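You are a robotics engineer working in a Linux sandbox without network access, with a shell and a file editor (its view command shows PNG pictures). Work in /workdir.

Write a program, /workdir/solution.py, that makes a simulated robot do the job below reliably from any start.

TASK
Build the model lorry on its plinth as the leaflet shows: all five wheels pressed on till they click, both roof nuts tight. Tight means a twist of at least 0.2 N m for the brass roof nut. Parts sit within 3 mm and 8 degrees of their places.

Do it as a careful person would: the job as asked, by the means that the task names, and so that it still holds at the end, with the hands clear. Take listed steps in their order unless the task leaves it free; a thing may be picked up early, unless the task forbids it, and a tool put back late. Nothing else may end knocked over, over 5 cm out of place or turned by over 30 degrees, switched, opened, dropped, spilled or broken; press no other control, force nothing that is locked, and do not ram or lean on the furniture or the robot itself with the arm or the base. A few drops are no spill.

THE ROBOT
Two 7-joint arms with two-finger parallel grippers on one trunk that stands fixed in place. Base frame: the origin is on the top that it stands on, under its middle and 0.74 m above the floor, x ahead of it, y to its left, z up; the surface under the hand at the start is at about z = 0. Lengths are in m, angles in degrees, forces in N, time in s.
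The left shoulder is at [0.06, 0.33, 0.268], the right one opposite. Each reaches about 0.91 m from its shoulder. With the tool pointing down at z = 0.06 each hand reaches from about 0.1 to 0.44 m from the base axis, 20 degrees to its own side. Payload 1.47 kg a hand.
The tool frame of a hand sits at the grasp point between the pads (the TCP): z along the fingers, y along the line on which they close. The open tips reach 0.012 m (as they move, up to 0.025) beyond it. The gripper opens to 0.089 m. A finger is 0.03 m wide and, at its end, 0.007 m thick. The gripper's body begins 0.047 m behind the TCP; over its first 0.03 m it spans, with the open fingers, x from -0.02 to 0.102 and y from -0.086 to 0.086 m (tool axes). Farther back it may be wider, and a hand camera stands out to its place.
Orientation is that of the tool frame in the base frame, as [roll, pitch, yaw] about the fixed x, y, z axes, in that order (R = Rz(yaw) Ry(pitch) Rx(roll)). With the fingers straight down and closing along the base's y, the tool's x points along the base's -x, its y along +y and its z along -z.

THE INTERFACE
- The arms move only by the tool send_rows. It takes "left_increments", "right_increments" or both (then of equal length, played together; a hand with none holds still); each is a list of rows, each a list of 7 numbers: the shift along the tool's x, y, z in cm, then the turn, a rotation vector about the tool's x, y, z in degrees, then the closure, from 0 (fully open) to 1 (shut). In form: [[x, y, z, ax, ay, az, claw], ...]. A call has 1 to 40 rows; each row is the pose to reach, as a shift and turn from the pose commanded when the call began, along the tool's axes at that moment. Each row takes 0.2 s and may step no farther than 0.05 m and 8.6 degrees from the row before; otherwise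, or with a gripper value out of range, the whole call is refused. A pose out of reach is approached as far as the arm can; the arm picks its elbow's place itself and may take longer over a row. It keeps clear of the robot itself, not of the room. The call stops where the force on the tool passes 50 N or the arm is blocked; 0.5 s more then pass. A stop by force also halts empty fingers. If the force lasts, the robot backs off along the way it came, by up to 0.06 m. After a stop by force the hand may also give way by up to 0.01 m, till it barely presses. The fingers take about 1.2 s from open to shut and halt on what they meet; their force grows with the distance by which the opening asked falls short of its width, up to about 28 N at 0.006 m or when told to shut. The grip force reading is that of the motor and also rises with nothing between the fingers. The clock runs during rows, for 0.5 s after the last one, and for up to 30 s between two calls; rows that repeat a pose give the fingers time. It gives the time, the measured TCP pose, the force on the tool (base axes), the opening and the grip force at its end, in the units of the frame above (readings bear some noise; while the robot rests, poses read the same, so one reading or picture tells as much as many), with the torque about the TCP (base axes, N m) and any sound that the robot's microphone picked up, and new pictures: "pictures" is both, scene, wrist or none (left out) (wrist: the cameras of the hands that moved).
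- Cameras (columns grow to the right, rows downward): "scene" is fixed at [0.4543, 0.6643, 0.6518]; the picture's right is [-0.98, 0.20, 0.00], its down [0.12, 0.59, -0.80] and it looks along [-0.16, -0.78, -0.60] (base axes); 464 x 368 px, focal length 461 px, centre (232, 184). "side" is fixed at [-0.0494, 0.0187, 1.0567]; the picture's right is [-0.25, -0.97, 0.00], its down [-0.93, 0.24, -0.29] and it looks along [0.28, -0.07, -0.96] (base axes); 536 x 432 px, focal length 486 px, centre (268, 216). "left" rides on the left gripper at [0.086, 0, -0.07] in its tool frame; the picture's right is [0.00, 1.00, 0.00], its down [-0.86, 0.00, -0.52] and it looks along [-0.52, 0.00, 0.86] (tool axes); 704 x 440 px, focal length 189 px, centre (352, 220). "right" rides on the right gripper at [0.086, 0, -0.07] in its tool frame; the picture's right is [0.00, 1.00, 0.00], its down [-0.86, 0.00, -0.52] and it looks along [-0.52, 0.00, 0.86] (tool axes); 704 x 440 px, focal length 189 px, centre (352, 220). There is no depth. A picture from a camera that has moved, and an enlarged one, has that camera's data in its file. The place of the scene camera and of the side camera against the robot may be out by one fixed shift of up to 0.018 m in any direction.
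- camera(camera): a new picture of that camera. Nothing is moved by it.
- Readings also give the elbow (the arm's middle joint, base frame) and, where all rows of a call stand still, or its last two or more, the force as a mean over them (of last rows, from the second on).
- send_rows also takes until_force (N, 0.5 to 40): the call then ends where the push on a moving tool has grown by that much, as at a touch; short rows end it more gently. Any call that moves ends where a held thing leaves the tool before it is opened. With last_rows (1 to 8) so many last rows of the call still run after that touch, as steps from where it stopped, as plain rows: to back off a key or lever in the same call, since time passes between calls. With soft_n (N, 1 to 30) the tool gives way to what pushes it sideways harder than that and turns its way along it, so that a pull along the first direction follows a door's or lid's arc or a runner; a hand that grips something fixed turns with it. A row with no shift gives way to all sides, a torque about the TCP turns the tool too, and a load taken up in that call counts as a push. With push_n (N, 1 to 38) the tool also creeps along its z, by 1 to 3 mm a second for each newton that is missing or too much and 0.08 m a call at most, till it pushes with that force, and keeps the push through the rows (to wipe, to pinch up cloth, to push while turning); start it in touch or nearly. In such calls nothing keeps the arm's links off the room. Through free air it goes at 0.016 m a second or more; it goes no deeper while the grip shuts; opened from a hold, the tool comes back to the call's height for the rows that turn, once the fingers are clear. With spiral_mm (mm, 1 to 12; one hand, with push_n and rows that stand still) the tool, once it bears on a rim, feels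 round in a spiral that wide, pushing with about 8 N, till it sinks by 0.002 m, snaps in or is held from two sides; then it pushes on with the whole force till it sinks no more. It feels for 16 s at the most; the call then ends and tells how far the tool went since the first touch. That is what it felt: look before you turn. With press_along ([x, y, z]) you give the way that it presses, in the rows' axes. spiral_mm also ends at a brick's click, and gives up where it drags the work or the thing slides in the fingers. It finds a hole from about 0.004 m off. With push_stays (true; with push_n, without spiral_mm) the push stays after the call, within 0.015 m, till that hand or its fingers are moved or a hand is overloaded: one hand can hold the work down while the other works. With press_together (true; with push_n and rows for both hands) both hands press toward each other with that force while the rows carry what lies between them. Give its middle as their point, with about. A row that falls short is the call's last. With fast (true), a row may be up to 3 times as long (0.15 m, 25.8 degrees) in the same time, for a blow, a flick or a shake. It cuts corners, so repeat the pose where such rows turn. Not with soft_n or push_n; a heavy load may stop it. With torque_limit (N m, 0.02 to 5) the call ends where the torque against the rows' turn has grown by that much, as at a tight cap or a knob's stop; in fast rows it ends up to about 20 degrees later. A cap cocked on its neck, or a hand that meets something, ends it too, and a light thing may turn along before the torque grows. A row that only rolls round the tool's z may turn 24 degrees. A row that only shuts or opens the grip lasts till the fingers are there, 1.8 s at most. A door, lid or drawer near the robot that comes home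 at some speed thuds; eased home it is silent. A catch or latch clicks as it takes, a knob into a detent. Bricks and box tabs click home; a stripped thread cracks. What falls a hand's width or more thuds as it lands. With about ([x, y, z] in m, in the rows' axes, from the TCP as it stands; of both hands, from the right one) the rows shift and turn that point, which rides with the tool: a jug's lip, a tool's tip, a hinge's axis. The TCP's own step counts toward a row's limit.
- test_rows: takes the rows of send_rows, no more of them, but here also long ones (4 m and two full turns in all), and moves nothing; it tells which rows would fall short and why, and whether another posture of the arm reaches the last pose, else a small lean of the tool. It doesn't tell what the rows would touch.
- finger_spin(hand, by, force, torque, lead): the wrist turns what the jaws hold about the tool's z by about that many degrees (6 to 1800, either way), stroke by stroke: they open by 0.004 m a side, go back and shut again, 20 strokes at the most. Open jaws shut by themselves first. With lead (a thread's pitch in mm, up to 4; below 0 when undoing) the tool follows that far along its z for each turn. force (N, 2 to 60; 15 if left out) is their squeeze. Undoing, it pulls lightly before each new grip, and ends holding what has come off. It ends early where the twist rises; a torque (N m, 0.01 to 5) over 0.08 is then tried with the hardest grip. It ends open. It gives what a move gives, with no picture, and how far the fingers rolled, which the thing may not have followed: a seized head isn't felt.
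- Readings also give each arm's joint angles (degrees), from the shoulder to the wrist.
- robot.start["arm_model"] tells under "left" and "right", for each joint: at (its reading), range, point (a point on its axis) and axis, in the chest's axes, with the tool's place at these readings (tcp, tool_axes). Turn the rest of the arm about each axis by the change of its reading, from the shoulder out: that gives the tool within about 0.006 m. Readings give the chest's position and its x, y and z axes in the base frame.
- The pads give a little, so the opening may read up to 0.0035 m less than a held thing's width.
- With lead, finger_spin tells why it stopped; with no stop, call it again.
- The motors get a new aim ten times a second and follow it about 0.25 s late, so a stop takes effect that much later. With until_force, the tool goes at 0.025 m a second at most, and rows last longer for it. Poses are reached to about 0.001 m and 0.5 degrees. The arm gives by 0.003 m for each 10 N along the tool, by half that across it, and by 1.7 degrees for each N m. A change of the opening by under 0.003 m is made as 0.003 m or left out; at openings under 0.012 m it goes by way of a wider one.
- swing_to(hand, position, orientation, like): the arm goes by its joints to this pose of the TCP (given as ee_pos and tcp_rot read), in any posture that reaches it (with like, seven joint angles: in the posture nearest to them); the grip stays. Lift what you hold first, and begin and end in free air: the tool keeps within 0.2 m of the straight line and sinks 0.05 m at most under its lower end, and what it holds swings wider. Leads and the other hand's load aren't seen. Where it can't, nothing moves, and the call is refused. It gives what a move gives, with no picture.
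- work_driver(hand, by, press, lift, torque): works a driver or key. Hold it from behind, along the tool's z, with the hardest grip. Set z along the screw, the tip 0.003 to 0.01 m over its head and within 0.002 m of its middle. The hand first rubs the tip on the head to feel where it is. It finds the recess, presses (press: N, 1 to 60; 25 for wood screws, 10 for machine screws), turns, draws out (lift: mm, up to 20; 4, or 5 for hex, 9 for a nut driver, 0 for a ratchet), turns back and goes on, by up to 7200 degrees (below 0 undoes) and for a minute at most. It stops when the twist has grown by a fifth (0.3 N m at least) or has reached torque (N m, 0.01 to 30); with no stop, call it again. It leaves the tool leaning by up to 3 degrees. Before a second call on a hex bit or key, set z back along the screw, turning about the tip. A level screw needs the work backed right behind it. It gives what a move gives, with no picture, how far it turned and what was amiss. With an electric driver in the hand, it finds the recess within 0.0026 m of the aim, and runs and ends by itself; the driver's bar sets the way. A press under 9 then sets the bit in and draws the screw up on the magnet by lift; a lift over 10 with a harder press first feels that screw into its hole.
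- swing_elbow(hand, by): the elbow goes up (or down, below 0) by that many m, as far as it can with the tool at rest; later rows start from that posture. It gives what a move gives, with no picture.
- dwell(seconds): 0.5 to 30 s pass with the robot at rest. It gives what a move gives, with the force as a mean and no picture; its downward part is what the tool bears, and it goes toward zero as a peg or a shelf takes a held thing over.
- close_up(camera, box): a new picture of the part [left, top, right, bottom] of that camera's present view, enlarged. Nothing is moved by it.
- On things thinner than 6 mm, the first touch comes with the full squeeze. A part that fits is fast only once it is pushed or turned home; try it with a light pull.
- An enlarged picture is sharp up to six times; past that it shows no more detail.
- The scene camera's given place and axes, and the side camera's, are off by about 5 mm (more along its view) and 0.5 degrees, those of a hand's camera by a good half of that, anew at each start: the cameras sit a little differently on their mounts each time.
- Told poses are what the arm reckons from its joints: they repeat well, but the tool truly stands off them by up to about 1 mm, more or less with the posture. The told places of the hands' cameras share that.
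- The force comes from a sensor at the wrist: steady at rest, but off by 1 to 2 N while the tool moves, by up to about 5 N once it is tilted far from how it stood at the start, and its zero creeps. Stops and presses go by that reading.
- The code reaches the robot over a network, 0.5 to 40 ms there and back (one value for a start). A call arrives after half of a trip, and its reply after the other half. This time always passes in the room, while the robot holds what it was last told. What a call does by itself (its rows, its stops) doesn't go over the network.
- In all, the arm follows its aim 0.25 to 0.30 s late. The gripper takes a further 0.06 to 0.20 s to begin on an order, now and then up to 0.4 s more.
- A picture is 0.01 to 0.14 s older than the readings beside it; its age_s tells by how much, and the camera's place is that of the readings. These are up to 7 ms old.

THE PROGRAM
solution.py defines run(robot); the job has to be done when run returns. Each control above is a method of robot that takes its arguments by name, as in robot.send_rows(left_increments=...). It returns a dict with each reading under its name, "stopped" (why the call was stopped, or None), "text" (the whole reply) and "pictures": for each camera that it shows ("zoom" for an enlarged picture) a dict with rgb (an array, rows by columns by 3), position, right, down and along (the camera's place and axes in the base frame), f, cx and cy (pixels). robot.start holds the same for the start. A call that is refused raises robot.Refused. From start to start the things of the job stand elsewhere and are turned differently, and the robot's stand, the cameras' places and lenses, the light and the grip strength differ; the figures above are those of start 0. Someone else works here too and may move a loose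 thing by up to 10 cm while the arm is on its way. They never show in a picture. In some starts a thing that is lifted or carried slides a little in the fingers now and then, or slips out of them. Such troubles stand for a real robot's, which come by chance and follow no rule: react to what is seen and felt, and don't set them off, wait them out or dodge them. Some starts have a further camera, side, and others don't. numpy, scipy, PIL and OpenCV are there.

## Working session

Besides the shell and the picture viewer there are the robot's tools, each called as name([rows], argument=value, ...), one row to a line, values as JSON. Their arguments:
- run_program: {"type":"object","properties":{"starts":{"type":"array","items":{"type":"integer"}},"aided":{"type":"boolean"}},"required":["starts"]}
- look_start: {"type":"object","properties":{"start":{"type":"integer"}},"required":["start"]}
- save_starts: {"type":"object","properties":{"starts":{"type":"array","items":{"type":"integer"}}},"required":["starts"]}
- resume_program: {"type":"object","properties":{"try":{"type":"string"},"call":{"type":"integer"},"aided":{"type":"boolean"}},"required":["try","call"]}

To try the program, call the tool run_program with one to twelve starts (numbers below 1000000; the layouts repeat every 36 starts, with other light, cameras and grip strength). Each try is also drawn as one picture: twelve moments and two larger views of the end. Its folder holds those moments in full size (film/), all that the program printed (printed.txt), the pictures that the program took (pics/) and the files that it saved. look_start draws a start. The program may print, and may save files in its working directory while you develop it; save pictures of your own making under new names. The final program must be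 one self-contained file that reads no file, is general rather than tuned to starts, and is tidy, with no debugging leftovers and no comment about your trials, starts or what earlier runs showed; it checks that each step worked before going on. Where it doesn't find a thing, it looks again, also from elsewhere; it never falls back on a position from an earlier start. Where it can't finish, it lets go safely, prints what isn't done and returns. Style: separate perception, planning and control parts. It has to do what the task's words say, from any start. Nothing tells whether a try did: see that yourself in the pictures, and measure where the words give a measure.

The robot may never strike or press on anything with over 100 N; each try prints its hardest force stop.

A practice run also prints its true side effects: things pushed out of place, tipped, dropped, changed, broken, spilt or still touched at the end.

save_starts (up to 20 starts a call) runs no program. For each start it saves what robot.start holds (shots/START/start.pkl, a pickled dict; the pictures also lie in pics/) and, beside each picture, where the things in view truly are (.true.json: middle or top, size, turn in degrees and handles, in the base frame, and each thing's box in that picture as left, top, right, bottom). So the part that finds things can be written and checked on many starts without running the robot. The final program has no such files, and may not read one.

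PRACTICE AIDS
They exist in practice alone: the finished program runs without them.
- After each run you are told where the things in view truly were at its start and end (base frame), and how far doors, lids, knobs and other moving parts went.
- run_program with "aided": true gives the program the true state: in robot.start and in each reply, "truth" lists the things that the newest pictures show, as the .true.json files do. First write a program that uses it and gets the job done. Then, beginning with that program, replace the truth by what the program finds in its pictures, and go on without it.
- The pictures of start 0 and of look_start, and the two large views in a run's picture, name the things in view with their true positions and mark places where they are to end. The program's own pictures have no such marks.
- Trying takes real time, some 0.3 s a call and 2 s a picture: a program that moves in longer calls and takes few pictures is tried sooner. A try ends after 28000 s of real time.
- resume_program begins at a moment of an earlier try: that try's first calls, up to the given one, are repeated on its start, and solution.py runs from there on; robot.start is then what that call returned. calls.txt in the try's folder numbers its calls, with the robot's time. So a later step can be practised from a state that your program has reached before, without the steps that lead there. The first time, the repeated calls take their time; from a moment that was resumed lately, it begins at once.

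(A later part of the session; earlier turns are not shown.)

```bash
cd /workdir && cat src/a_geometry.py src/b1_shapes.py src/b2_robot.py src/b3_kit.py
```

```text
"""Builds the model lorry shown on the leaflet with a two-armed robot.

The file is laid out as: geometry, the kit, perception, planning, control and the job itself.
Lengths are in metres and angles in radians, except in the kit's drawings, which are in millimetres.
"""
import itertools
from dataclasses import dataclass, field
from functools import cached_property, lru_cache

import cv2
import numpy as np
from scipy import ndimage
from scipy.optimize import least_squares
from scipy.spatial.transform import Rotation

# ======================================================================================
# Geometry
# ======================================================================================

MM = 1e-3
DEG = np.pi / 180
X, Y, Z = np.eye(3)


def pose(position=(0, 0, 0), rotation=np.eye(3)):
    matrix = np.eye(4)
    matrix[:3, :3] = rotation
    matrix[:3, 3] = position
    return matrix


def turn(axis, angle):
    return Rotation.from_rotvec(np.multiply(axis, angle)).as_matrix()


def straighten(matrix):
    """The rotation nearest to a matrix of rounded figures."""
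    left, _, right = np.linalg.svd(matrix)
    return left @ right


def from_twist(twist):
    """The pose for a shift and a rotation vector."""
    return pose(twist[:3], Rotation.from_rotvec(twist[3:]).as_matrix())


def to_twist(matrix):
    return np.r_[matrix[:3, 3], Rotation.from_matrix(matrix[:3, :3]).as_rotvec()]


def inverse(matrix):
    return pose(-matrix[:3, :3].T @ matrix[:3, 3], matrix[:3, :3].T)


def carry(matrix, points):
    """Points of a frame, told in the frame in which that one has the given pose."""
    return np.asarray(points, float) @ matrix[:3, :3].T + matrix[:3, 3]


def shifted(matrix, offset):
    return pose(matrix[:3, 3] + offset, matrix[:3, :3])


def unit(vectors):
    return vectors / np.maximum(np.linalg.norm(vectors, axis=-1, keepdims=True), 1e-12)


def cuboid(middle, half_size):
    return np.add(middle, np.multiply(list(itertools.product((-1, 1), repeat=3)), half_size))


def gap(first, second):
    """Distance and angle between two poses."""
    twist = to_twist(inverse(first) @ second)
    return np.linalg.norm(twist[:3]), np.linalg.norm(twist[3:])


def heading(matrix):
    return np.arctan2(matrix[1, 0], matrix[0, 0])


def slid(matrix, toward):
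    """A pose slid and turned on the level, and no more, to be like another."""
    return pose(np.r_[toward[:2, 3], matrix[2, 3]], turn(Z, heading(toward @ inverse(matrix))) @ matrix[:3, :3])


def wrap(angle):
    return (angle + np.pi) % (2 * np.pi) - np.pi


def hand_down(yaw, lean=0.0):
    """Tool axes with the fingers down and the camera toward yaw; lean swings the fingers away from it."""
    return turn(Z, yaw) @ np.diag([1.0, -1.0, -1.0]) @ turn(Y, -lean)


def _box_distance(excess):
    return (np.linalg.norm(np.maximum(excess, 0), axis=1) + np.minimum(excess.max(1), 0)).min(initial=np.inf)


class Shape:
    """A rigid thing as the edges that a camera sees on it and the solids that hide them.

    It is drawn in millimetres from boxes and rods along the axes of its own frame.
    """

    def __init__(self, spacing=1.5):
        self.spacing = spacing * MM
        self.points = np.zeros((0, 3))
        self.tangents = np.zeros((0, 3))
        self.boxes = []
        self.rods = []

    def _edge(self, points, tangents):
        self.points = np.vstack([self.points, points])
        self.tangents = np.vstack([self.tangents, np.broadcast_to(tangents, points.shape)])

    def _fractions(self, length):
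        count = max(2, int(length / self.spacing))
        return (np.arange(count)[:, None] + 0.5) / count

    def line(self, start, end, trim=0.0):
        start, end = np.multiply(start, MM), np.multiply(end, MM)
        along = unit(end - start)
        start, end = start + trim * MM * along, end - trim * MM * along
        self._edge(start + self._fractions(np.linalg.norm(end - start)) * (end - start), along)

    def ring(self, centre, radius, axis=2):
        count = max(10, int(2 * np.pi * radius * MM / self.spacing))
        angle = (np.arange(count)[:, None] + 0.5) * 2 * np.pi / count
        u, v = np.eye(3)[(axis + 1) % 3], np.eye(3)[(axis + 2) % 3]
        self._edge((centre + radius * (np.cos(angle) * u + np.sin(angle) * v)) * MM,
                   np.cos(angle) * v - np.sin(angle) * u)

    def solid(self, xs, ys, zs):
        self.boxes.append(np.sort([xs, ys, zs]).T * MM)

    def box(self, xs, ys, zs, bevel=0.0, trim=1.0):
        self.solid(xs, ys, zs)
        spans = np.sort([xs, ys, zs]).astype(float)
        for axis, i, j in itertools.product(range(3), (0, 1), (0, 1)):
            u, v = (axis + 1) % 3, (axis + 2) % 3
            if np.ptp(spans[axis]) < 2 * trim + 1:
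                continue
            for cut_u, cut_v in {(bevel, 0.0), (0.0, bevel)}:
                ends = np.zeros((2, 3))
                ends[:, axis] = spans[axis]
                ends[:, u] = spans[u, i] + cut_u * (1 - 2 * i)
                ends[:, v] = spans[v, j] + cut_v * (1 - 2 * j)
                self.line(*ends, trim)

    def rod(self, centre, radius, span, axis=2, rims=(True, True)):
        """A cylinder about the line through centre along an axis, between two coordinates on it."""
        self.rods.append((np.multiply(centre, MM), radius * MM, np.sort(span) * MM, axis))
        for level, drawn in zip(span, rims):
            if drawn:
                self.ring(np.where(np.arange(3) == axis, level, centre), radius, axis)

    @cached_property
    def hulls(self):
        """The corners of each solid, a rod taken as a prism."""
        hulls = [np.array(list(itertools.product(*box.T))) for box in self.boxes]
        angle = np.arange(16)[:, None] * np.pi / 8
        for centre, radius, span, axis in self.rods:
            u, v, along = np.roll(np.eye(3), -axis - 1, 0)
            rim = centre * (1 - along) + radius * (np.cos(angle) * u + np.sin(angle) * v)
            hulls.append(np.vstack([rim + level * along for level in span]))
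        return hulls

    @cached_property
    def corners(self):
        return np.vstack(self.hulls)

    @cached_property
    def middle(self):
        return (self.corners.min(0) + self.corners.max(0)) / 2

    @cached_property
    def radius(self):
        return np.linalg.norm(self.corners - self.middle, axis=1).max()

    @cached_property
    def surface(self):
        """Points spread over the solids' surfaces."""
        def steps(low, high):
            return np.linspace(low, high, int((high - low) / (3.5 * MM)) + 2)

        points = []
        for low, high in self.boxes:
            lattice = np.array(list(itertools.product(*map(steps, low, high))))
            points.append(lattice[((lattice == low) | (lattice == high)).any(1)])
        for centre, radius, span, axis in self.rods:
            u, v, along = np.roll(np.eye(3), -axis - 1, 0)
            angle = np.linspace(0, 2 * np.pi, 8 + int(radius / (0.7 * MM)), endpoint=False)[:, None]
            rim = np.cos(angle) * u + np.sin(angle) * v
            rings = [(radius, level) for level in steps(*span)] + list(itertools.product(steps(0, radius)[:-1], span))
            points += [centre * (1 - along) + size * rim + level * along for size, level in rings]
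        return np.vstack(points)

    def distance(self, points):
        """How near the points come to the solids; below zero, how deep they go in."""
        nearest = np.inf
        for low, high in self.boxes:
            nearest = min(nearest, _box_distance(np.maximum(low - points, points - high)))
        for centre, radius, span, axis in self.rods:
            radial = np.linalg.norm(np.delete(points - centre, axis, 1), axis=1) - radius
            axial = np.maximum(span[0] - points[:, axis], points[:, axis] - span[1])
            nearest = min(nearest, _box_distance(np.c_[radial, axial]))
        return nearest

    def outline(self, eye):
        """All edge points and their tangents for an eye, the rods' flanks included."""
        points, tangents = [self.points], [self.tangents]
        for centre, radius, span, axis in self.rods:
            along = np.eye(3)[axis]
            toward = (eye - centre) * (1 - along)
            distance = np.linalg.norm(toward)
            if distance < 1.5 * radius:
                continue
            toward, cos = toward / distance, radius / distance
            spine = centre * (1 - along) + (span[0] + self._fractions(np.ptp(span)) * np.ptp(span)) * along
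            for side in (-1, 1):
                points.append(spine + radius * (cos * toward + side * np.sqrt(1 - cos**2) * np.cross(along, toward)))
                tangents.append(np.broadcast_to(along, spine.shape))
        return np.vstack(points), np.vstack(tangents)

    def hides(self, points, eye, skin=0.15 * MM):
        """Which points the solids, pared by a skin, hide from the eye."""
        rays = eye - points
        rays = np.where(np.abs(rays) < 1e-9, 1e-9, rays)
        hidden = np.zeros(len(points), bool)
        for low, high in self.boxes:
            a, b = (low + skin - points) / rays, (high - skin - points) / rays
            enter, leave = np.minimum(a, b).max(1), np.maximum(a, b).min(1)
            hidden |= (leave > np.maximum(enter, 0)) & (enter < 1)
        for centre, radius, span, axis in self.rods:
            across = [(axis + 1) % 3, (axis + 2) % 3]
            start, ray = (points - centre)[:, across], rays[:, across]
            square = (ray**2).sum(1)
            middle = -(start * ray).sum(1) / square
            spread = middle**2 - ((start**2).sum(1) - (radius - skin) ** 2) / square
            half = np.sqrt(np.maximum(spread, 0))
            a = (span[0] + skin - points[:, axis]) / rays[:, axis]
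            b = (span[1] - skin - points[:, axis]) / rays[:, axis]
            enter = np.maximum(middle - half, np.minimum(a, b))
            leave = np.minimum(middle + half, np.maximum(a, b))
            hidden |= (leave > np.maximum(enter, 0)) & (enter < 1)
        return hidden


class Group(Shape):
    """Several shapes that stand at given poses, taken as one."""

    def __init__(self, members):
        super().__init__()
        self.members = members

    @cached_property
    def hulls(self):
        return [carry(where, hull) for shape, where in self.members for hull in shape.hulls]

    def outline(self, eye):
        drawn = [(shape.outline(carry(inverse(where), eye)), where) for shape, where in self.members]
        return (np.vstack([carry(where, points) for (points, _), where in drawn]),
                np.vstack([tangents @ where[:3, :3].T for (_, tangents), where in drawn]))

    def hides(self, points, eye, skin=0.15 * MM):
        return np.any([shape.hides(carry(inverse(where), points), carry(inverse(where), eye), skin)
                       for shape, where in self.members], 0)


# ======================================================================================
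# The kit
# ======================================================================================
# The chassis frame lies in the middle of the deck's top, x toward the tail.

PITCH = 12.7
DECK = 56 * MM
AXLES = (-82.9, 70.1)
AXLE_LEVEL = -11
DECK_PINS = ((-109.5, -12.7), (-109.5, 12.7), (-94, 0), (-72, 0), (-11, -11), (-11, 11), (45.5, 0), (81.5, 0))
PILLARS = ((-27, -26), (-27, 26))


def grid(count):
    return (np.arange(count) - (count - 1) / 2) * PITCH


def draw_chassis():
    shape = Shape(2.0)
    shape.box((-116, 116), (-31.75, 31.75), (-17, 0))
    shape.box((-128, 128), (-55, 55), (-56, -42.6), trim=4)
    for x, y in itertools.product(grid(18), grid(5)):
        shape.ring((x, y, 0), 2.03)
    for x, y in DECK_PINS:
        shape.rod((x, y, 0), 2, (0, 10), rims=(False, False))
    shape.box((-61.35, -59.85), (-25.4, 25.4), (0, 27.7), trim=2)
    shape.rod((-44, 0, 0), 3.25, (0, 32))
    shape.rod((-44, 0, 0), 2, (32, 40), rims=(False, False))
    for x, y in PILLARS:
        shape.rod((x, y, 0), 4.45, (0, 65.7))
        shape.rod((x, y, 0), 2.9, (65.7, 76), rims=(False, False))
    for x, side in itertools.product(AXLES, (-1, 1)):
        shape.rod((x, 0, AXLE_LEVEL), 4.85, (side * 31.75, side * 34.7), axis=1)
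        shape.rod((x, 0, AXLE_LEVEL), 2, (side * 34.7, side * 48.5), axis=1, rims=(False, False))
    return shape


def draw_wheel():
    shape = Shape(1.0)
    shape.rod((0, 0, 0), 21.6, (-4.7, 4.7), axis=1)
    shape.rod((0, 0, 0), 19.6, (-6.5, 6.5), axis=1)
    for side, radius in itertools.product((-1, 1), (15.55, 4.45, 2.75)):
        shape.ring((0, side * 6.5, 0), radius, axis=1)
    return shape


def draw_clockwork():
    shape = Shape(1.0)
    shape.box((-16.9, 16.9), (-16.9, 16.9), (22.4, 24), trim=3)
    shape.box((-16.9, 16.9), (-16.9, 16.9), (0, 1.6), trim=3)
    shape.rod((0, 0, 0), 13, (1.6, 22.4), rims=(False, False))
    shape.rod((0, 0, 0), 2.5, (24, 35.3))
    shape.ring((0, 0, 37), 1.2)
    for side in (-1, 1):
        shape.ring((side * 11, 0, 24), 2.5)
    return shape


def draw_radiator():
    shape = Shape(1.0)
    shape.box((-5.45, 5.45), (-22, 22), (0, 38), bevel=0.83, trim=1.5)
    shape.rod((0, 0, 0), 3.15, (38, 41.8))
    return shape


def draw_bonnet():
    shape = Shape(1.0)
    shape.box((-19.5, 19.5), (-20, 20), (29.5, 31))
    for side in (-1, 1):
        shape.box((-19.5, 19.5), (side * 18.5, side * 20), (0, 29.5))
    for x, y in itertools.product(grid(3), grid(3)):
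        shape.ring((x, y, 31), 2.1 if x or y else 3.2)
    return shape


def draw_steering_wheel():
    shape = Shape(1.0)
    shape.rod((0, 0, 0), 13, (0, 9))
    for radius in (10.2, 6.45, 2.75):
        shape.ring((0, 0, 9), radius)
    return shape


def draw_seat():
    shape = Shape(1.0)
    shape.box((-12, 12), (-19, 19), (0, 16), bevel=1.28, trim=2)
    shape.box((5.1, 12), (-19, 19), (14, 40.3), bevel=1.28, trim=2)
    for side in (-1, 1):
        shape.ring((-2.9, side * 11, 16), 2.95)
    return shape


def draw_bed():
    shape = Shape(1.2)
    shape.box((-50.9, 50.9), (-28.45, 28.45), (0, 11.9))
    shape.box((-50.1, -48.5), (-25.3, 25.3), (11.9, 50), trim=2)
    for side in (-1, 1):
        for x, y in ((side * 18, 0), (-31.4, side * 23), (19.4, side * 23), (44, side * 12.7)):
            shape.ring((x, y, 11.9), 2.6)
    return shape


def draw_board(columns):
    half = columns * PITCH / 2
    shape = Shape(1.0)
    shape.box((-half, half), (-0.75, 0.75), (0, 25.3), trim=2.5)
    for side in (-1, 1):
        shape.rod((side * (half - PITCH), 0, 0), 3.3, (0, 23.6))
        shape.rod((side * (half - PITCH), 0, 0), 2, (-10, 0), rims=(False, False))
        for x, z in itertools.product(grid(columns), 12.7 + grid(2)):
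            shape.ring((x, side * 0.75, z), 2.1, axis=1)
    return shape


def draw_roof():
    shape = Shape(1.2)
    shape.box((-38.1, 38.1), (-28, 28), (8.5, 10))
    for side in (-1, 1):
        shape.box((-38.1, 38.1), (side * 26.5, side * 28), (0, 8.5))
        shape.ring((side * 26, 0, 10), 3.4)
    for x, y in itertools.product(grid(6), grid(4)):
        shape.ring((x, y, 10), 2.05)
    return shape


def draw_nut():
    shape = Shape(0.8)
    shape.rod((0, 0, 0), 12.1, (3, 13))
    shape.rod((0, 0, 0), 6, (0, 3), rims=(False, False))
    shape.ring((0, 0, 13), 3.25)
    return shape


def draw_rack(half_x, half_y, height):
    shape = Shape(1.5)
    shape.box((-half_x, half_x), (-half_y, half_y), (0, height), trim=3)
    return shape


# ======================================================================================
# The robot's build
# ======================================================================================

FULL_OPENING = 88.7 * MM
PAD = 15 * MM
FEET = np.array([(0, 0, 0), (0.06, 0.33, 0), (0.06, -0.33, 0)])
CAMERA = pose((0.086, 0, -0.07), turn(Y, -31.15 * DEG) @ turn(Z, 90 * DEG))

# Balls (x, y, z, radius) that cover the hand, in its own frame, and the pole between the arms.
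HAND_BALLS = MM * np.array([
    (0, 0, 0, 30), (0, -38, -25, 22), (0, 38, -25, 22), (0, -58, -65, 22), (0, 58, -65, 22), (4, -22, -80, 38),
    (4, 22, -80, 38), (-35, 0, -100, 28), (0, 0, -125, 50), (0, 0, -180, 45), (0, 0, -240, 48), (88, 0, -80, 27)])
POLE_BALLS = MM * np.array([(0, 0, 0, 55), (0, 0, 55, 35), (-55, 0, 100, 45), (5, 0, 100, 45)]
                           + [(-0.235 * rise, 0, 100 + rise, 35) for rise in range(50, 900, 50)])


def tip_reach(opening):
    """How far the fingertips stand beyond the TCP: they swing on links."""
    return np.sqrt(0.055**2 - (opening / 2 - 0.0089) ** 2) - 0.030


@lru_cache(maxsize=None)
def draw_hand(opening, with_camera=False):
    half, tip = opening / 2 / MM, tip_reach(opening) / MM
    shape = Shape()
    for side in (-1, 1):
        shape.solid((-15, 15), (side * half, side * (half + 7)), (tip - 38, tip))
        shape.solid((-8, 8), (side * half, side * (half + 14)), (tip - 40, tip - 8))
        shape.solid((-13.5, 13.5), (side * half, side * (half + 19)), (tip - 52, tip - 38))
        shape.solid((-9, 9), (0, side * (54 + 0.72 * half)), (-90, tip - 62))
        shape.solid((-9, 9), (side * half, side * (half + 40)), (tip - 66, tip - 46))
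    shape.solid((-22, 30), (-52, 52), (-150, -47))
    shape.solid((-55, 38), (-38, 38), (-200, -78))
    if with_camera:
        shape.solid((68, 108), (-17, 17), (-100, -62))
    return shape


def draw_finger_edges(opening):
    """The edges of the fingers that the hand's own camera sees sharply."""
    half, tip = opening / 2 / MM, tip_reach(opening) / MM
    shape = Shape(0.5)
    for side in (-1, 1):
        shape.line((-10, side * half, tip - 1), (10, side * half, tip - 1))
        shape.line((-14.5, side * half, tip - 5), (-14.5, side * half, tip - 28))
        shape.line((16.15, side * (half + 6.83), tip - 2.5), (16.15, side * (half + 6.83), tip - 11))
        shape.line((16.15, side * (half + 3), tip - 2.45), (16.15, side * (half + 6), tip - 2.45))
        shape.line((7.95, side * (half + 13.92), tip - 12), (7.95, side * (half + 13.92), tip - 22))
    return shape


# ======================================================================================
# The parts and the leaflet's steps
# ======================================================================================

@dataclass(eq=False)
class Grasp:
    """The tool's pose in a part's frame, and the width that the fingers close on."""
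    tool: np.ndarray
    width: float


@dataclass(eq=False)
class Kind:
    """A sort of thing.

    turns counts the turns about its z that leave it as it was. Each pinch is a point that the fingertips
    come down to, the axis along which they close and the width there (mm). slots are what it comes with.
    brass is set for kinds that only their colour tells apart.
    """
    name: str
    shape: Shape
    turns: int = 1
    pinches: tuple = ()
    slots: tuple = ()
    brass: bool | None = None

    @cached_property
    def twins(self):
        return [pose(rotation=turn(Z, 2 * np.pi * index / self.turns)) for index in range(self.turns)]

    @cached_property
    def upright(self):
        return pose(-self.shape.corners[:, 2].min() * Z)

    def grasps(self, lean):
        """The grasps with the hand leaning so far about the closing axis; the pads' low corners do the holding."""
        inset = min(PAD, 2 * MM / max(abs(np.tan(lean)), 1e-6))
        for (point, axis, width), flip in itertools.product(self.pinches, (0, np.pi)):
            yaw = flip + axis[0] * np.pi / 2
            axes, low = hand_down(yaw, lean), 1 if lean >= 0 else -1
            corner = np.multiply(point, MM) + low * inset * turn(Z, yaw) @ X
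            yield Grasp(pose(corner - axes @ [low * PAD, 0, tip_reach(width * MM)], axes), width * MM)


CHASSIS = Kind("chassis", draw_chassis())
WHEEL = Kind("wheel", draw_wheel(), 2, (((0, 7.5, -7), X, 43.3), ((0, 0, -7), X, 43.3)))
CLOCKWORK = Kind("clockwork unit", draw_clockwork(), 2, (((0, 0, 6), Y, 33.8),))
RADIATOR = Kind("radiator", draw_radiator(), 2, (((0, 0, 14), Y, 44), ((0, 0, 27), X, 10.9)))
BONNET = Kind("bonnet", draw_bonnet(), 2, (((0, 0, 13), Y, 40),))
STEERING_WHEEL = Kind("steering wheel", draw_steering_wheel(), 24, (((0, 0, 2), X, 26),), brass=False)
SEAT = Kind("seat", draw_seat(), 1, (((8, 0, 8), Y, 38), ((8.5, 0, 22), X, 6.9)))
BED = Kind("load bed", draw_bed(), 1, (((-29, 0, 3), Y, 56.9), ((42, 0, 3), Y, 56.9)))
TAILBOARD = Kind("tailboard", draw_board(4), 2, (((0, 0, 8), Y, 6.6), ((10, 0, 8), Y, 6.6)))
SIDEBOARD = Kind("sideboard", draw_board(6), 2, (((0, 0, 8), Y, 1.5), ((10, 0, 8), Y, 1.5)))
ROOF = Kind("roof", draw_roof(), 2, (((0, 0, 2.5), Y, 56),))
NUT = Kind("nut", draw_nut(), 24, (((0, 0, 4), X, 24.2),), brass=True)
WHEEL_RACK = Kind("wheel rack", draw_rack(68, 39.5, 12),
                  slots=tuple((WHEEL, (x, y, 25.5)) for x in (-38, 38) for y in (-23, 23)))
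BOARD_RACK = Kind("board rack", draw_rack(45.5, 49.5, 16),
                  slots=((SIDEBOARD, (0, -36, 16)), (SIDEBOARD, (0, 0, 16)), (TAILBOARD, (0, 36, 16))))
KIT = (CHASSIS, WHEEL_RACK, BOARD_RACK, CLOCKWORK, RADIATOR, BONNET, STEERING_WHEEL, SEAT, BED, ROOF, NUT, NUT)


@dataclass(eq=False)
class Step:
    """A part's place on what bears it; how far out along an axis it meets its pins, and is let go (mm)."""
    kind: Kind
    place: tuple
    entry: float
    yaw: float = 0.0
    axis: tuple = (0, 0, 1)
    bearer: Kind = CHASSIS
    short: float = 0.0

    def seat(self, out=0.0):
        return pose(np.multiply(self.place, MM) + np.multiply(self.axis, out), turn(Z, self.yaw))


LEAFLET = (
    *(Step(WHEEL, (x, side * 41.4, AXLE_LEVEL), 14, axis=(0, side, 0), short=5.5) for x in AXLES for side in (-1, 1)),
    Step(CLOCKWORK, (-83, 0, 0), 10),
    Step(RADIATOR, (-109.5, 0, 0), 10),
    Step(BONNET, (-83, 0, 0), 42),
    Step(STEERING_WHEEL, (-44, 0, 32), 9),
    Step(SEAT, (-8.1, 0, 0), 10),
    Step(BED, (63.5, 0, 0), 10),
    Step(TAILBOARD, (44, 0, 11.9), 10, 90 * DEG, bearer=BED),
    *(Step(SIDEBOARD, (-6, side * 23, 11.9), 10, bearer=BED) for side in (-1, 1)),
    Step(ROOF, (-27, 0, 57.3), 12, 90 * DEG),
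    *(Step(NUT, (x, y, 67.3), 10) for x, y in PILLARS),
)


class Thing:
    """One thing of the kit. Its place is told from what bears it, or from the base; None while it is lost."""

    def __init__(self, kind):
        self.kind = kind
        self.place = None
        self.bearer = None
        self.load = []
        for content, spot in kind.slots:
            Thing(content).put(pose(np.multiply(spot, MM)), self)

    def put(self, place, bearer=None):
        if self.bearer:
            self.bearer.load.remove(self)
        if bearer:
            bearer.load.append(self)
        self.place, self.bearer = place, bearer

    @property
    def root(self):
        return self.bearer.root if self.bearer else self

    @property
    def family(self):
        return [self] + [member for thing in self.load for member in thing.family]

    @property
    def pose(self):
        return self.bearer.pose @ self.place if self.bearer else self.place

    @pose.setter
    def pose(self, where):
        self.place = inverse(self.bearer.pose) @ where if self.bearer else where

    @property
    def middle(self):
        return carry(self.pose, self.kind.shape.middle)

    @property
    def whole(self):
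        """Its shape with all that it bears."""
        return Group([(self.kind.shape, np.eye(4))] + [(thing.whole, thing.place) for thing in self.load])
```

```bash
cd /workdir && cat src/c1_edges.py src/c2_search.py src/c3_room.py src/c4_bench.py
```

```text
# ======================================================================================
# Perception
# ======================================================================================

EDGE_BIAS = 0.25 * MM


class View:
    """A picture with the pose of its camera (x right, y down, z along), the hand in it and what blocks it."""

    def __init__(self, rgb, camera, focal, centre, hand):
        self.rgb = rgb
        self.camera = camera
        self.focal = focal
        self.centre = np.asarray(centre, float)
        self.hand = hand
        self.blockers = []
        self.size = np.array(rgb.shape[1::-1])
        self.tone = np.log(rgb.astype(np.float32) + 25)

    def project(self, points):
        local = carry(inverse(self.camera), points)
        depth = np.maximum(local[..., 2:], 1e-3)
        return self.centre + self.focal * local[..., :2] / depth

    def inside(self, pixels, border=0):
        return ((pixels >= border) & (pixels <= self.size - 1 - border)).all(-1)

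    def rays(self, pixels):
        flat = (np.asarray(pixels, float) - self.centre) / self.focal
        return np.concatenate([flat, np.ones(flat.shape[:-1] + (1,))], -1) @ self.camera[:3, :3].T

    def on_level(self, pixels, height):
        rays = self.rays(pixels)
        return self.camera[:3, 3] + rays * (height - self.camera[2, 3]) / np.minimum(rays[..., 2:], -1e-6)

    def pixel_size(self, point):
        return carry(inverse(self.camera), point)[2] / self.focal

    @cached_property
    def fingers(self):
        """Which pixels the hand itself may take up."""
        return self.covered([self.hand], 3 * MM)

    @cached_property
    def against_table(self):
        """How each pixel differs from the green table top in hue, in richness and in light."""
        tone = np.log(cv2.GaussianBlur(self.rgb.astype(np.float32), (0, 0), 1.0) + 4)
        light = tone[..., 1]
        tint = light[..., None] - tone[..., ::2]
        samples, levels = tint[::3, ::3].reshape(-1, 2), light[::3, ::3].ravel()
        greenish = (samples.sum(1) > 0.24) & (levels > 3.4) & ~self.fingers[::3, ::3].ravel()
        green = np.array([0.21, 0.17])
        for width in (0.1, 0.07, 0.05, 0.04, 0.04):
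            weights = greenish * np.exp(-0.5 * ((samples - green) ** 2).sum(1) / width**2) + 1e-12
            green = weights @ samples / weights.sum()
        tint = tint - green
        return tint @ unit(green[::-1] * [1, -1]), tint @ unit(green), light - weights @ levels / weights.sum()

    @cached_property
    def bare(self):
        """Which pixels show the bare table top."""
        hue, richness, light = self.against_table
        stray = np.hypot(hue / 0.075, richness / np.where(richness > 0, 0.16, 0.11))
        return ndimage.binary_opening((stray < 1) & (light > -1.2) & (light < 0.55), np.ones((3, 3)))

    @cached_property
    def filled(self):
        """Which pixels show anything but the table top, small holes in things included."""
        return ndimage.binary_fill_holes(~self.bare)

    def brassy(self, mask):
        hue, richness, light = self.against_table
        return np.mean(((richness - hue > 0.35) | (light > 0.4))[mask]) > 0.4

    @cached_property
    def open_table(self):
        """The wide, even stretches of bare table top: no look-alike with an edge round it counts."""
        hue, _, light = self.against_table
        even = (np.abs(hue) < 0.05) & (ndimage.gaussian_gradient_magnitude(light, 0.8) < 0.035)
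        labels, _ = ndimage.label(ndimage.binary_opening(self.bare & even, np.ones((3, 3))))
        return ndimage.binary_dilation((labels > 0) & (np.bincount(labels.ravel())[labels] > 2500)) & self.bare

    def silhouette(self, shape, where, shrink=1):
        """The pixels that a shape covers, in a picture made smaller by a whole factor."""
        canvas = np.zeros((self.size[::-1] + shrink - 1) // shrink, np.uint8)
        pixels = np.clip(self.project(carry(where, shape.corners)) / shrink, -4000, 4000)
        for hull in np.split(np.rint(pixels * 16).astype(np.int32), np.cumsum([len(h) for h in shape.hulls])[:-1]):
            cv2.fillConvexPoly(canvas, cv2.convexHull(hull), 1, shift=4)
        return canvas.astype(bool)

    def covered(self, drawn, margin):
        """The pixels that some shapes cover or come near to."""
        mask = np.zeros(self.size[::-1], np.uint8)
        for shape, where in drawn:
            width = 1 + 2 * int(np.ceil(margin / max(self.pixel_size(where[:3, 3]), 0.15 * MM)))
            mask |= cv2.dilate(self.silhouette(shape, where).astype(np.uint8), np.ones((width, width), np.uint8))
        return mask > 0

    def missing(self, shape, where):
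        """The share of a shape's silhouette in which the bare table top shows instead."""
        width = 1 + 2 * int(np.ceil(1.5 * MM / max(self.pixel_size(where[:3, 3]), 0.15 * MM)))
        inner = cv2.erode(self.silhouette(shape, where).astype(np.uint8), np.ones((width, width), np.uint8)) > 0
        return np.count_nonzero(inner & ~self.filled & ~self.fingers) / max(np.count_nonzero(inner), 1)

    def blocked(self, points):
        hidden = np.zeros(len(points), bool)
        for shape, where, skin in self.blockers:
            back = inverse(where)
            hidden |= shape.hides(carry(back, points), carry(back, self.camera[:3, 3]), skin)
        return hidden

    def edges(self, shape, where):
        """The visible edge points of a shape (own frame), their pixels and their normals in the picture."""
        eye = carry(inverse(where), self.camera[:3, 3])
        points, tangents = shape.outline(eye)
        steep = np.abs((unit(eye - points) * tangents).sum(1)) > 0.97
        keep = self.inside(self.project(carry(where, points)), 3) & ~steep
        points, tangents = points[keep], tangents[keep]
        keep = ~shape.hides(points, eye) & ~self.blocked(carry(where, points))
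        points, tangents = points[keep], tangents[keep]
        pixels = self.project(carry(where, points))
        along = unit(self.project(carry(where, points + 0.1 * MM * tangents)) - pixels)
        return points, pixels, along[:, ::-1] * [1, -1]

    def contrast(self, pixels, normals, reach):
        """The steps in colour met along each normal within reach pixels: offsets and strengths (0 to 1)."""
        offsets = np.arange(-reach - 4, reach + 5)
        along = normals[:, ::-1] * [-1, 1]
        profile = 0
        for slide in (-1.5, 0, 1.5):
            spots = (pixels + slide * along)[:, None] + offsets[:, None] * normals[:, None]
            profile = profile + cv2.remap(self.tone, spots.astype(np.float32), None, cv2.INTER_LINEAR,
                                          borderMode=cv2.BORDER_REPLICATE) / 3
        slope = np.linalg.norm(ndimage.gaussian_filter1d(profile, 0.9, axis=1, order=1), axis=2)[:, 3:-3]
        before, middle, after = slope[:, :-2], slope[:, 1:-1], slope[:, 2:]
        peak = (middle >= before) & (middle > after)
        nudge = 0.5 * (before - after) / np.minimum(before - 2 * middle + after, -1e-9)
        return offsets[4:-4] + np.where(peak, nudge, 0), np.where(peak, middle**2 / (middle**2 + 0.04**2), 0)


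@dataclass
class Fit:
    """A fitted pose and the share of the shape's edges that the picture bears out."""
    pose: np.ndarray
    support: float


def fit_edges(view, shape, guess, spread, reach, axes=np.eye(3), start=None):
    """Fit a shape's pose to the edges in a view.

    spread tells how far the pose may be off the guess, as shifts along the axes and turns about them;
    reach is how far edges are sought from the start, which is the guess unless another is given.
    """
    whiten = np.kron(np.eye(2), axes.T @ guess[:3, :3]) / np.maximum(spread, 1e-6)[:, None]
    prior = whiten.T @ whiten
    where = guess if start is None else start
    for narrowing in (1.0, 0.4, 0.0):
        points, pixels, normals = view.edges(shape, where)
        if len(points) < 12:
            return Fit(guess, 0.0)
        width = np.clip(narrowing * reach / view.pixel_size(carry(where, points.mean(0))), 2.5, 80)
        offsets, strengths = view.contrast(pixels, normals, int(width) + 1)
        moved = [view.project(carry(where @ from_twist(step), points)) for step in 1e-5 * np.eye(6)]
        slopes = ((np.array(moved) - pixels) * normals).sum(2).T / 1e-5
        so_far, step, index = to_twist(inverse(guess) @ where), np.zeros(6), np.arange(len(slopes))
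        for sigma in np.maximum(width * np.geomspace(0.6, 0.25, 8), 0.8):
            votes = strengths * np.exp(-0.5 * ((offsets - (slopes @ step)[:, None]) / sigma) ** 2)
            best = votes.argmax(1)
            pull = slopes.T * votes[index, best] / (2 * sigma) ** 2
            step = np.linalg.solve(pull @ slopes + prior, pull @ offsets[index, best] - prior @ so_far)
        where = where @ from_twist(step)
    return Fit(where, float(votes.max(1).mean()))


def track(view, shape, guess, spread, axes=np.eye(3), reach=3 * MM, enough=0.7):
    """The best fit near a guess; unless the first one is good enough, others are begun round about."""
    best = fit_edges(view, shape, guess, spread, reach, axes)
    for angle in np.arange(6) * np.pi / 3:
        if best.support < enough:
            offset = axes @ np.clip(1.3 * reach * turn(Z, angle) @ X, -2 * spread[:3], 2 * spread[:3])
            other = fit_edges(view, shape, guess, spread, reach, axes, shifted(guess, offset))
            best = max(best, other, key=lambda fit: fit.support)
    again = fit_edges(view, shape, guess, spread, MM, axes, best.pose)
    return again if again.support > 0.9 * best.support else best


def settle_depth(view, shape, guess, fitted, spread, axes):
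    """Slide a fitted pose along the line of sight, where one picture tells little, to agree with the guess."""
    middle = carry(fitted, shape.middle)
    sight = middle - view.camera[:3, 3]
    doubt = np.linalg.norm(sight) * EDGE_BIAS / shape.radius
    along, off = unit(sight) @ axes / spread[:3], (middle - carry(guess, shape.middle)) @ axes / spread[:3]
    return shifted(fitted, -unit(sight) * (along @ off) / (along @ along + doubt**-2))


def find_mount(view, tool, opening):
    """How the camera truly sits on the hand, from where it sees the fingers."""
    spread = np.array([4 * MM, 4 * MM, 4 * MM, 0.2 * DEG, 0.2 * DEG, 0.2 * DEG])
    view.blockers = []
    fit = track(view, draw_finger_edges(opening), tool, spread, tool[:3, :3], 3.5 * MM, enough=0.9)
    return Fit(inverse(fit.pose) @ view.camera, fit.support)


ON_TABLE = np.array([5 * MM, 5 * MM, 0.5 * MM, 0.1 * DEG, 0.1 * DEG, 8 * DEG])


def find_patches(view, hidden):
    """The whole patches in a view that stand out from the table top, less thin cords and what is hidden."""
    scale = view.pixel_size(view.on_level(view.size / 2, 0))
    brush = cv2.getStructuringElement(cv2.MORPH_ELLIPSE, (1 + 2 * int(np.clip(3.2 * MM / scale, 2, 12)),) * 2)
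    solid = ~view.bare & ~hidden
    holes, _ = ndimage.label(~solid)
    solid |= (np.bincount(holes.ravel()) * scale**2 < (9 * MM) ** 2)[holes]
    labels, count = ndimage.label(cv2.morphologyEx(solid.astype(np.uint8), cv2.MORPH_OPEN, brush))
    cut = np.r_[labels[0], labels[-1], labels[:, 0], labels[:, -1]]
    return [labels == label for label in range(1, count + 1) if label not in cut]


def centroid(mask):
    moments = cv2.moments(mask.astype(np.uint8))
    return np.array([moments["m10"], moments["m01"]]) / max(moments["m00"], 1)


def overlap(first, second):
    return np.count_nonzero(first & second) / max(np.count_nonzero(first | second), 1)


def match_outline(view, patch, hidden, shape, rest, shrink=3):
    """The places and turns on the table at which a shape, resting in a given way, covers a patch best."""
    small, seen = patch[::shrink, ::shrink], ~hidden[::shrink, ::shrink]
    middle = carry(rest, shape.middle)
    spot = view.on_level(centroid(patch), middle[2])
    yaws = np.linspace(0, 2 * np.pi, int(np.clip(shape.radius / MM, 24, 90)), endpoint=False)
    poses, scores = [], []
    for yaw in yaws:
        where = pose(spot, turn(Z, yaw)) @ pose(-middle) @ rest
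        drawn = view.silhouette(shape, where, shrink) & seen
        if not 0.3 < drawn.sum() / max(small.sum(), 1) < 3:
            return []
        poses.append(shifted(where, spot - view.on_level(centroid(drawn) * shrink, middle[2])))
        scores.append(overlap(view.silhouette(shape, poses[-1], shrink) & seen, small))
    scores = np.array(scores)
    peaks = (scores >= ndimage.maximum_filter1d(scores, len(yaws) // 8, mode="wrap")) & (scores > 0.55)
    return [poses[index] for index in np.argsort(-scores) if peaks[index]][:4]


def recognise(view, patch, hidden, shape, rests):
    """The pose at which a shape explains a patch best, scored by its edges and by its silhouette."""
    def judge(guess, enough):
        fit = track(view, shape, guess, ON_TABLE, reach=max(4 * MM, 0.06 * shape.radius), enough=enough)
        fit.pose = slid(guess, fit.pose)
        drawn = view.silhouette(shape, fit.pose)
        shown = drawn.any() and np.mean(hidden[drawn]) < 0.25
        return Fit(fit.pose, shown * fit.support * overlap(drawn & ~hidden, patch) ** 2)

    fits = [judge(guess, 0) for rest in rests for guess in match_outline(view, patch, hidden, shape, rest)]
    fits += [judge(fit.pose, 0.7) for fit in fits if fit.support > 0.25 and shape.radius > 0.06]
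    return max(fits, key=lambda fit: fit.support, default=Fit(np.eye(4), 0.0))


class Room:
    """What stands round the kit, as a map of heights that every glimpse of bare table cuts down."""

    CELL = 0.0125
    CORNER = np.array([-0.45, -1.25, 0.0])
    CELLS = (120, 184, 72)
    TALLEST = 0.28

    def __init__(self):
        self.spots = self.CORNER + np.moveaxis(np.indices(self.CELLS[:2] + (1,)), 0, -1)[:, :, 0] * self.CELL
        self.heights = np.full(self.CELLS[:2], self.TALLEST)
        self.field = None

    def carve(self, view, free):
        """Lower the map under every ray that ends on one of the free pixels."""
        for level in np.arange(0, self.TALLEST, self.CELL):
            points = self.spots + level * Z
            seen = cv2.remap(free.astype(np.uint8), view.project(points).astype(np.float32), None, cv2.INTER_NEAREST)
            seen = (seen > 0) & (unit(points - view.camera[:3, 3])[..., 2] < -0.4)
            self.heights[seen] = np.minimum(self.heights[seen], level)

    def clear(self, points, margin):
        """Take off the map a thing that is known better, given points all over it."""
        outline = cv2.convexHull(np.rint((points - self.CORNER)[:, 1::-1] / self.CELL).astype(np.int32))
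        footprint = cv2.fillConvexPoly(np.zeros(self.CELLS[:2], np.uint8), outline, 1)
        self.heights[ndimage.distance_transform_edt(footprint == 0) * self.CELL <= margin] = 0

    def top(self):
        """The table top's cells, and those behind it where the robot stands; beyond them are the walls."""
        labels, _ = ndimage.label(self.heights == 0)
        sizes = np.bincount(labels.ravel())
        cells = np.argwhere((labels > 0) & (sizes[labels] > 60))
        cells = np.vstack([cells, cells * [0, 1]])[:, ::-1].astype(np.int32)
        return cv2.fillConvexPoly(np.zeros(self.CELLS[:2], np.uint8), cv2.convexHull(cells), 1) > 0

    def settle(self):
        """Work out how far each place is from the room. Where the robot stands there is nothing but the robot."""
        robot = np.linalg.norm(self.spots[:, :, None] - FEET, axis=-1).min(-1) < 0.1
        heights = np.where(robot | (self.spots[..., 0] < 0.03), 0, ndimage.grey_opening(self.heights, 2))
        heights = np.where(self.top(), heights, np.inf)
        solid = np.arange(self.CELLS[2]) * self.CELL < heights[..., None] - 1e-6
        self.field = (ndimage.distance_transform_edt(~solid) - 0.5) * self.CELL

    def clearance(self, points):
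        if self.field is None:
            return np.full(points.shape[:-1], 1.0)
        cells = np.moveaxis((points - self.CORNER) / self.CELL, -1, 0)
        return ndimage.map_coordinates(self.field, cells, order=1, mode="nearest")


class Bench:
    """All that is known of the kit and of the room."""

    def __init__(self):
        self.things = [member for kind in KIT for member in Thing(kind).family]
        self.room = Room()

    def all(self, kind):
        return [thing for thing in self.things if thing.kind is kind]

    @property
    def lost(self):
        return [thing for thing in self.things if thing.place is None]

    @property
    def placed(self):
        return [thing for thing in self.things if thing.root.place is not None]

    def drawn(self, without=None):
        return [(thing.kind.shape, thing.pose) for thing in self.placed if thing is not without]

    def surface(self, near, without=None):
        """Points all over the things within a hand's size of a point."""
        points = np.vstack([np.zeros((0, 3))] + [carry(where, shape.surface) for shape, where in self.drawn(without)
                                                 if np.linalg.norm(where[:3, 3] - near) < 0.16 + shape.radius])
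        return points[np.linalg.norm(points - near, axis=1) < 0.16]

    def _stage(self, view, thing):
        """Tell a view what may hide a thing from it."""
        view.blockers = [(*view.hand, -1.5 * MM)] + [
            (shape, where, 0.5 * MM) for shape, where in self.drawn(thing)
            if np.linalg.norm(where[:3, 3] - thing.pose[:3, 3]) < 0.06 + shape.radius + thing.kind.shape.radius]

    def measure(self, view, thing, spread, axes=np.eye(3)):
        """Bring a thing's pose up to date from a view. Tells whether it was found near where it was taken to be."""
        self._stage(view, thing)
        fit = track(view, thing.kind.shape, thing.pose, spread, axes)
        missing = view.missing(thing.kind.shape, fit.pose)
        fit.pose = settle_depth(view, thing.kind.shape, thing.pose, fit.pose, spread, axes)
        trace("measure", thing, fit, missing)
        if fit.support < 0.4 or missing > 0.1:
            return False
        thing.pose = fit.pose
        return True

    def forget_moved(self, view):
        for thing in self.placed:
            if thing.bearer is None:
                drawn = view.silhouette(thing.whole, thing.pose)
                if np.count_nonzero(drawn & view.open_table) > 0.3 * max(np.count_nonzero(drawn), 30):
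                    trace("forgot", thing.kind.name)
                    thing.put(None)

    def strangers(self, view):
        """For each patch of a wide view that may be a part not yet known, points on the table that frame it."""
        frames = []
        for patch in find_patches(view, view.covered(self.drawn() + [view.hand], 4 * MM)):
            pixels = np.argwhere(patch)[:, ::-1]
            middle, size = (pixels.min(0) + pixels.max(0)) / 2, np.ptp(pixels, axis=0)
            spot = view.on_level(middle, 0.01)
            extent = size.max() * view.pixel_size(spot)
            if 0.012 < extent < 0.45 and unit(spot - view.camera[:3, 3])[2] < -0.55:
                frames.append(view.camera[:3, 3] + view.rays(middle + np.outer([-1, 1], 0.62 * size + 5)))
        return frames

    def explains(self, view, point):
        """Whether a known thing covers the pixel of a point."""
        column, row = np.rint(view.project(point)).astype(int)
        return view.covered(self.drawn(), 2 * MM)[row, column]

    def identify(self, view):
        """Give a place to each lost thing that a close view shows."""
        view.blockers = [(*view.hand, -1.5 * MM)]
        hidden = view.covered(self.drawn() + [view.hand], 3 * MM)
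        for patch in find_patches(view, hidden):
            patch = ndimage.binary_fill_holes(patch)
            if patch.sum() * view.pixel_size(view.on_level(centroid(patch), 0)) ** 2 < (12 * MM) ** 2:
                continue
            wanted = {thing.kind: thing for thing in self.lost if thing.kind.brass in (None, view.brassy(patch))}
            fits = {thing: recognise(view, patch, hidden, thing.whole, [kind.upright]) for kind, thing in wanted.items()}
            best = max(fits, key=lambda thing: fits[thing].support, default=None)
            trace("identify", fits)
            if best and fits[best].support > 0.42:
                best.put(fits[best].pose)

    def map_room(self, view):
        self.room.carve(view, view.open_table | view.covered(self.drawn(), 5 * MM) & ~view.covered([view.hand], 0))
        for thing in self.placed:
            if thing.bearer is None:
                self.room.clear(carry(thing.pose, thing.whole.corners), 0.025)


def trace(*details):
    pass
```

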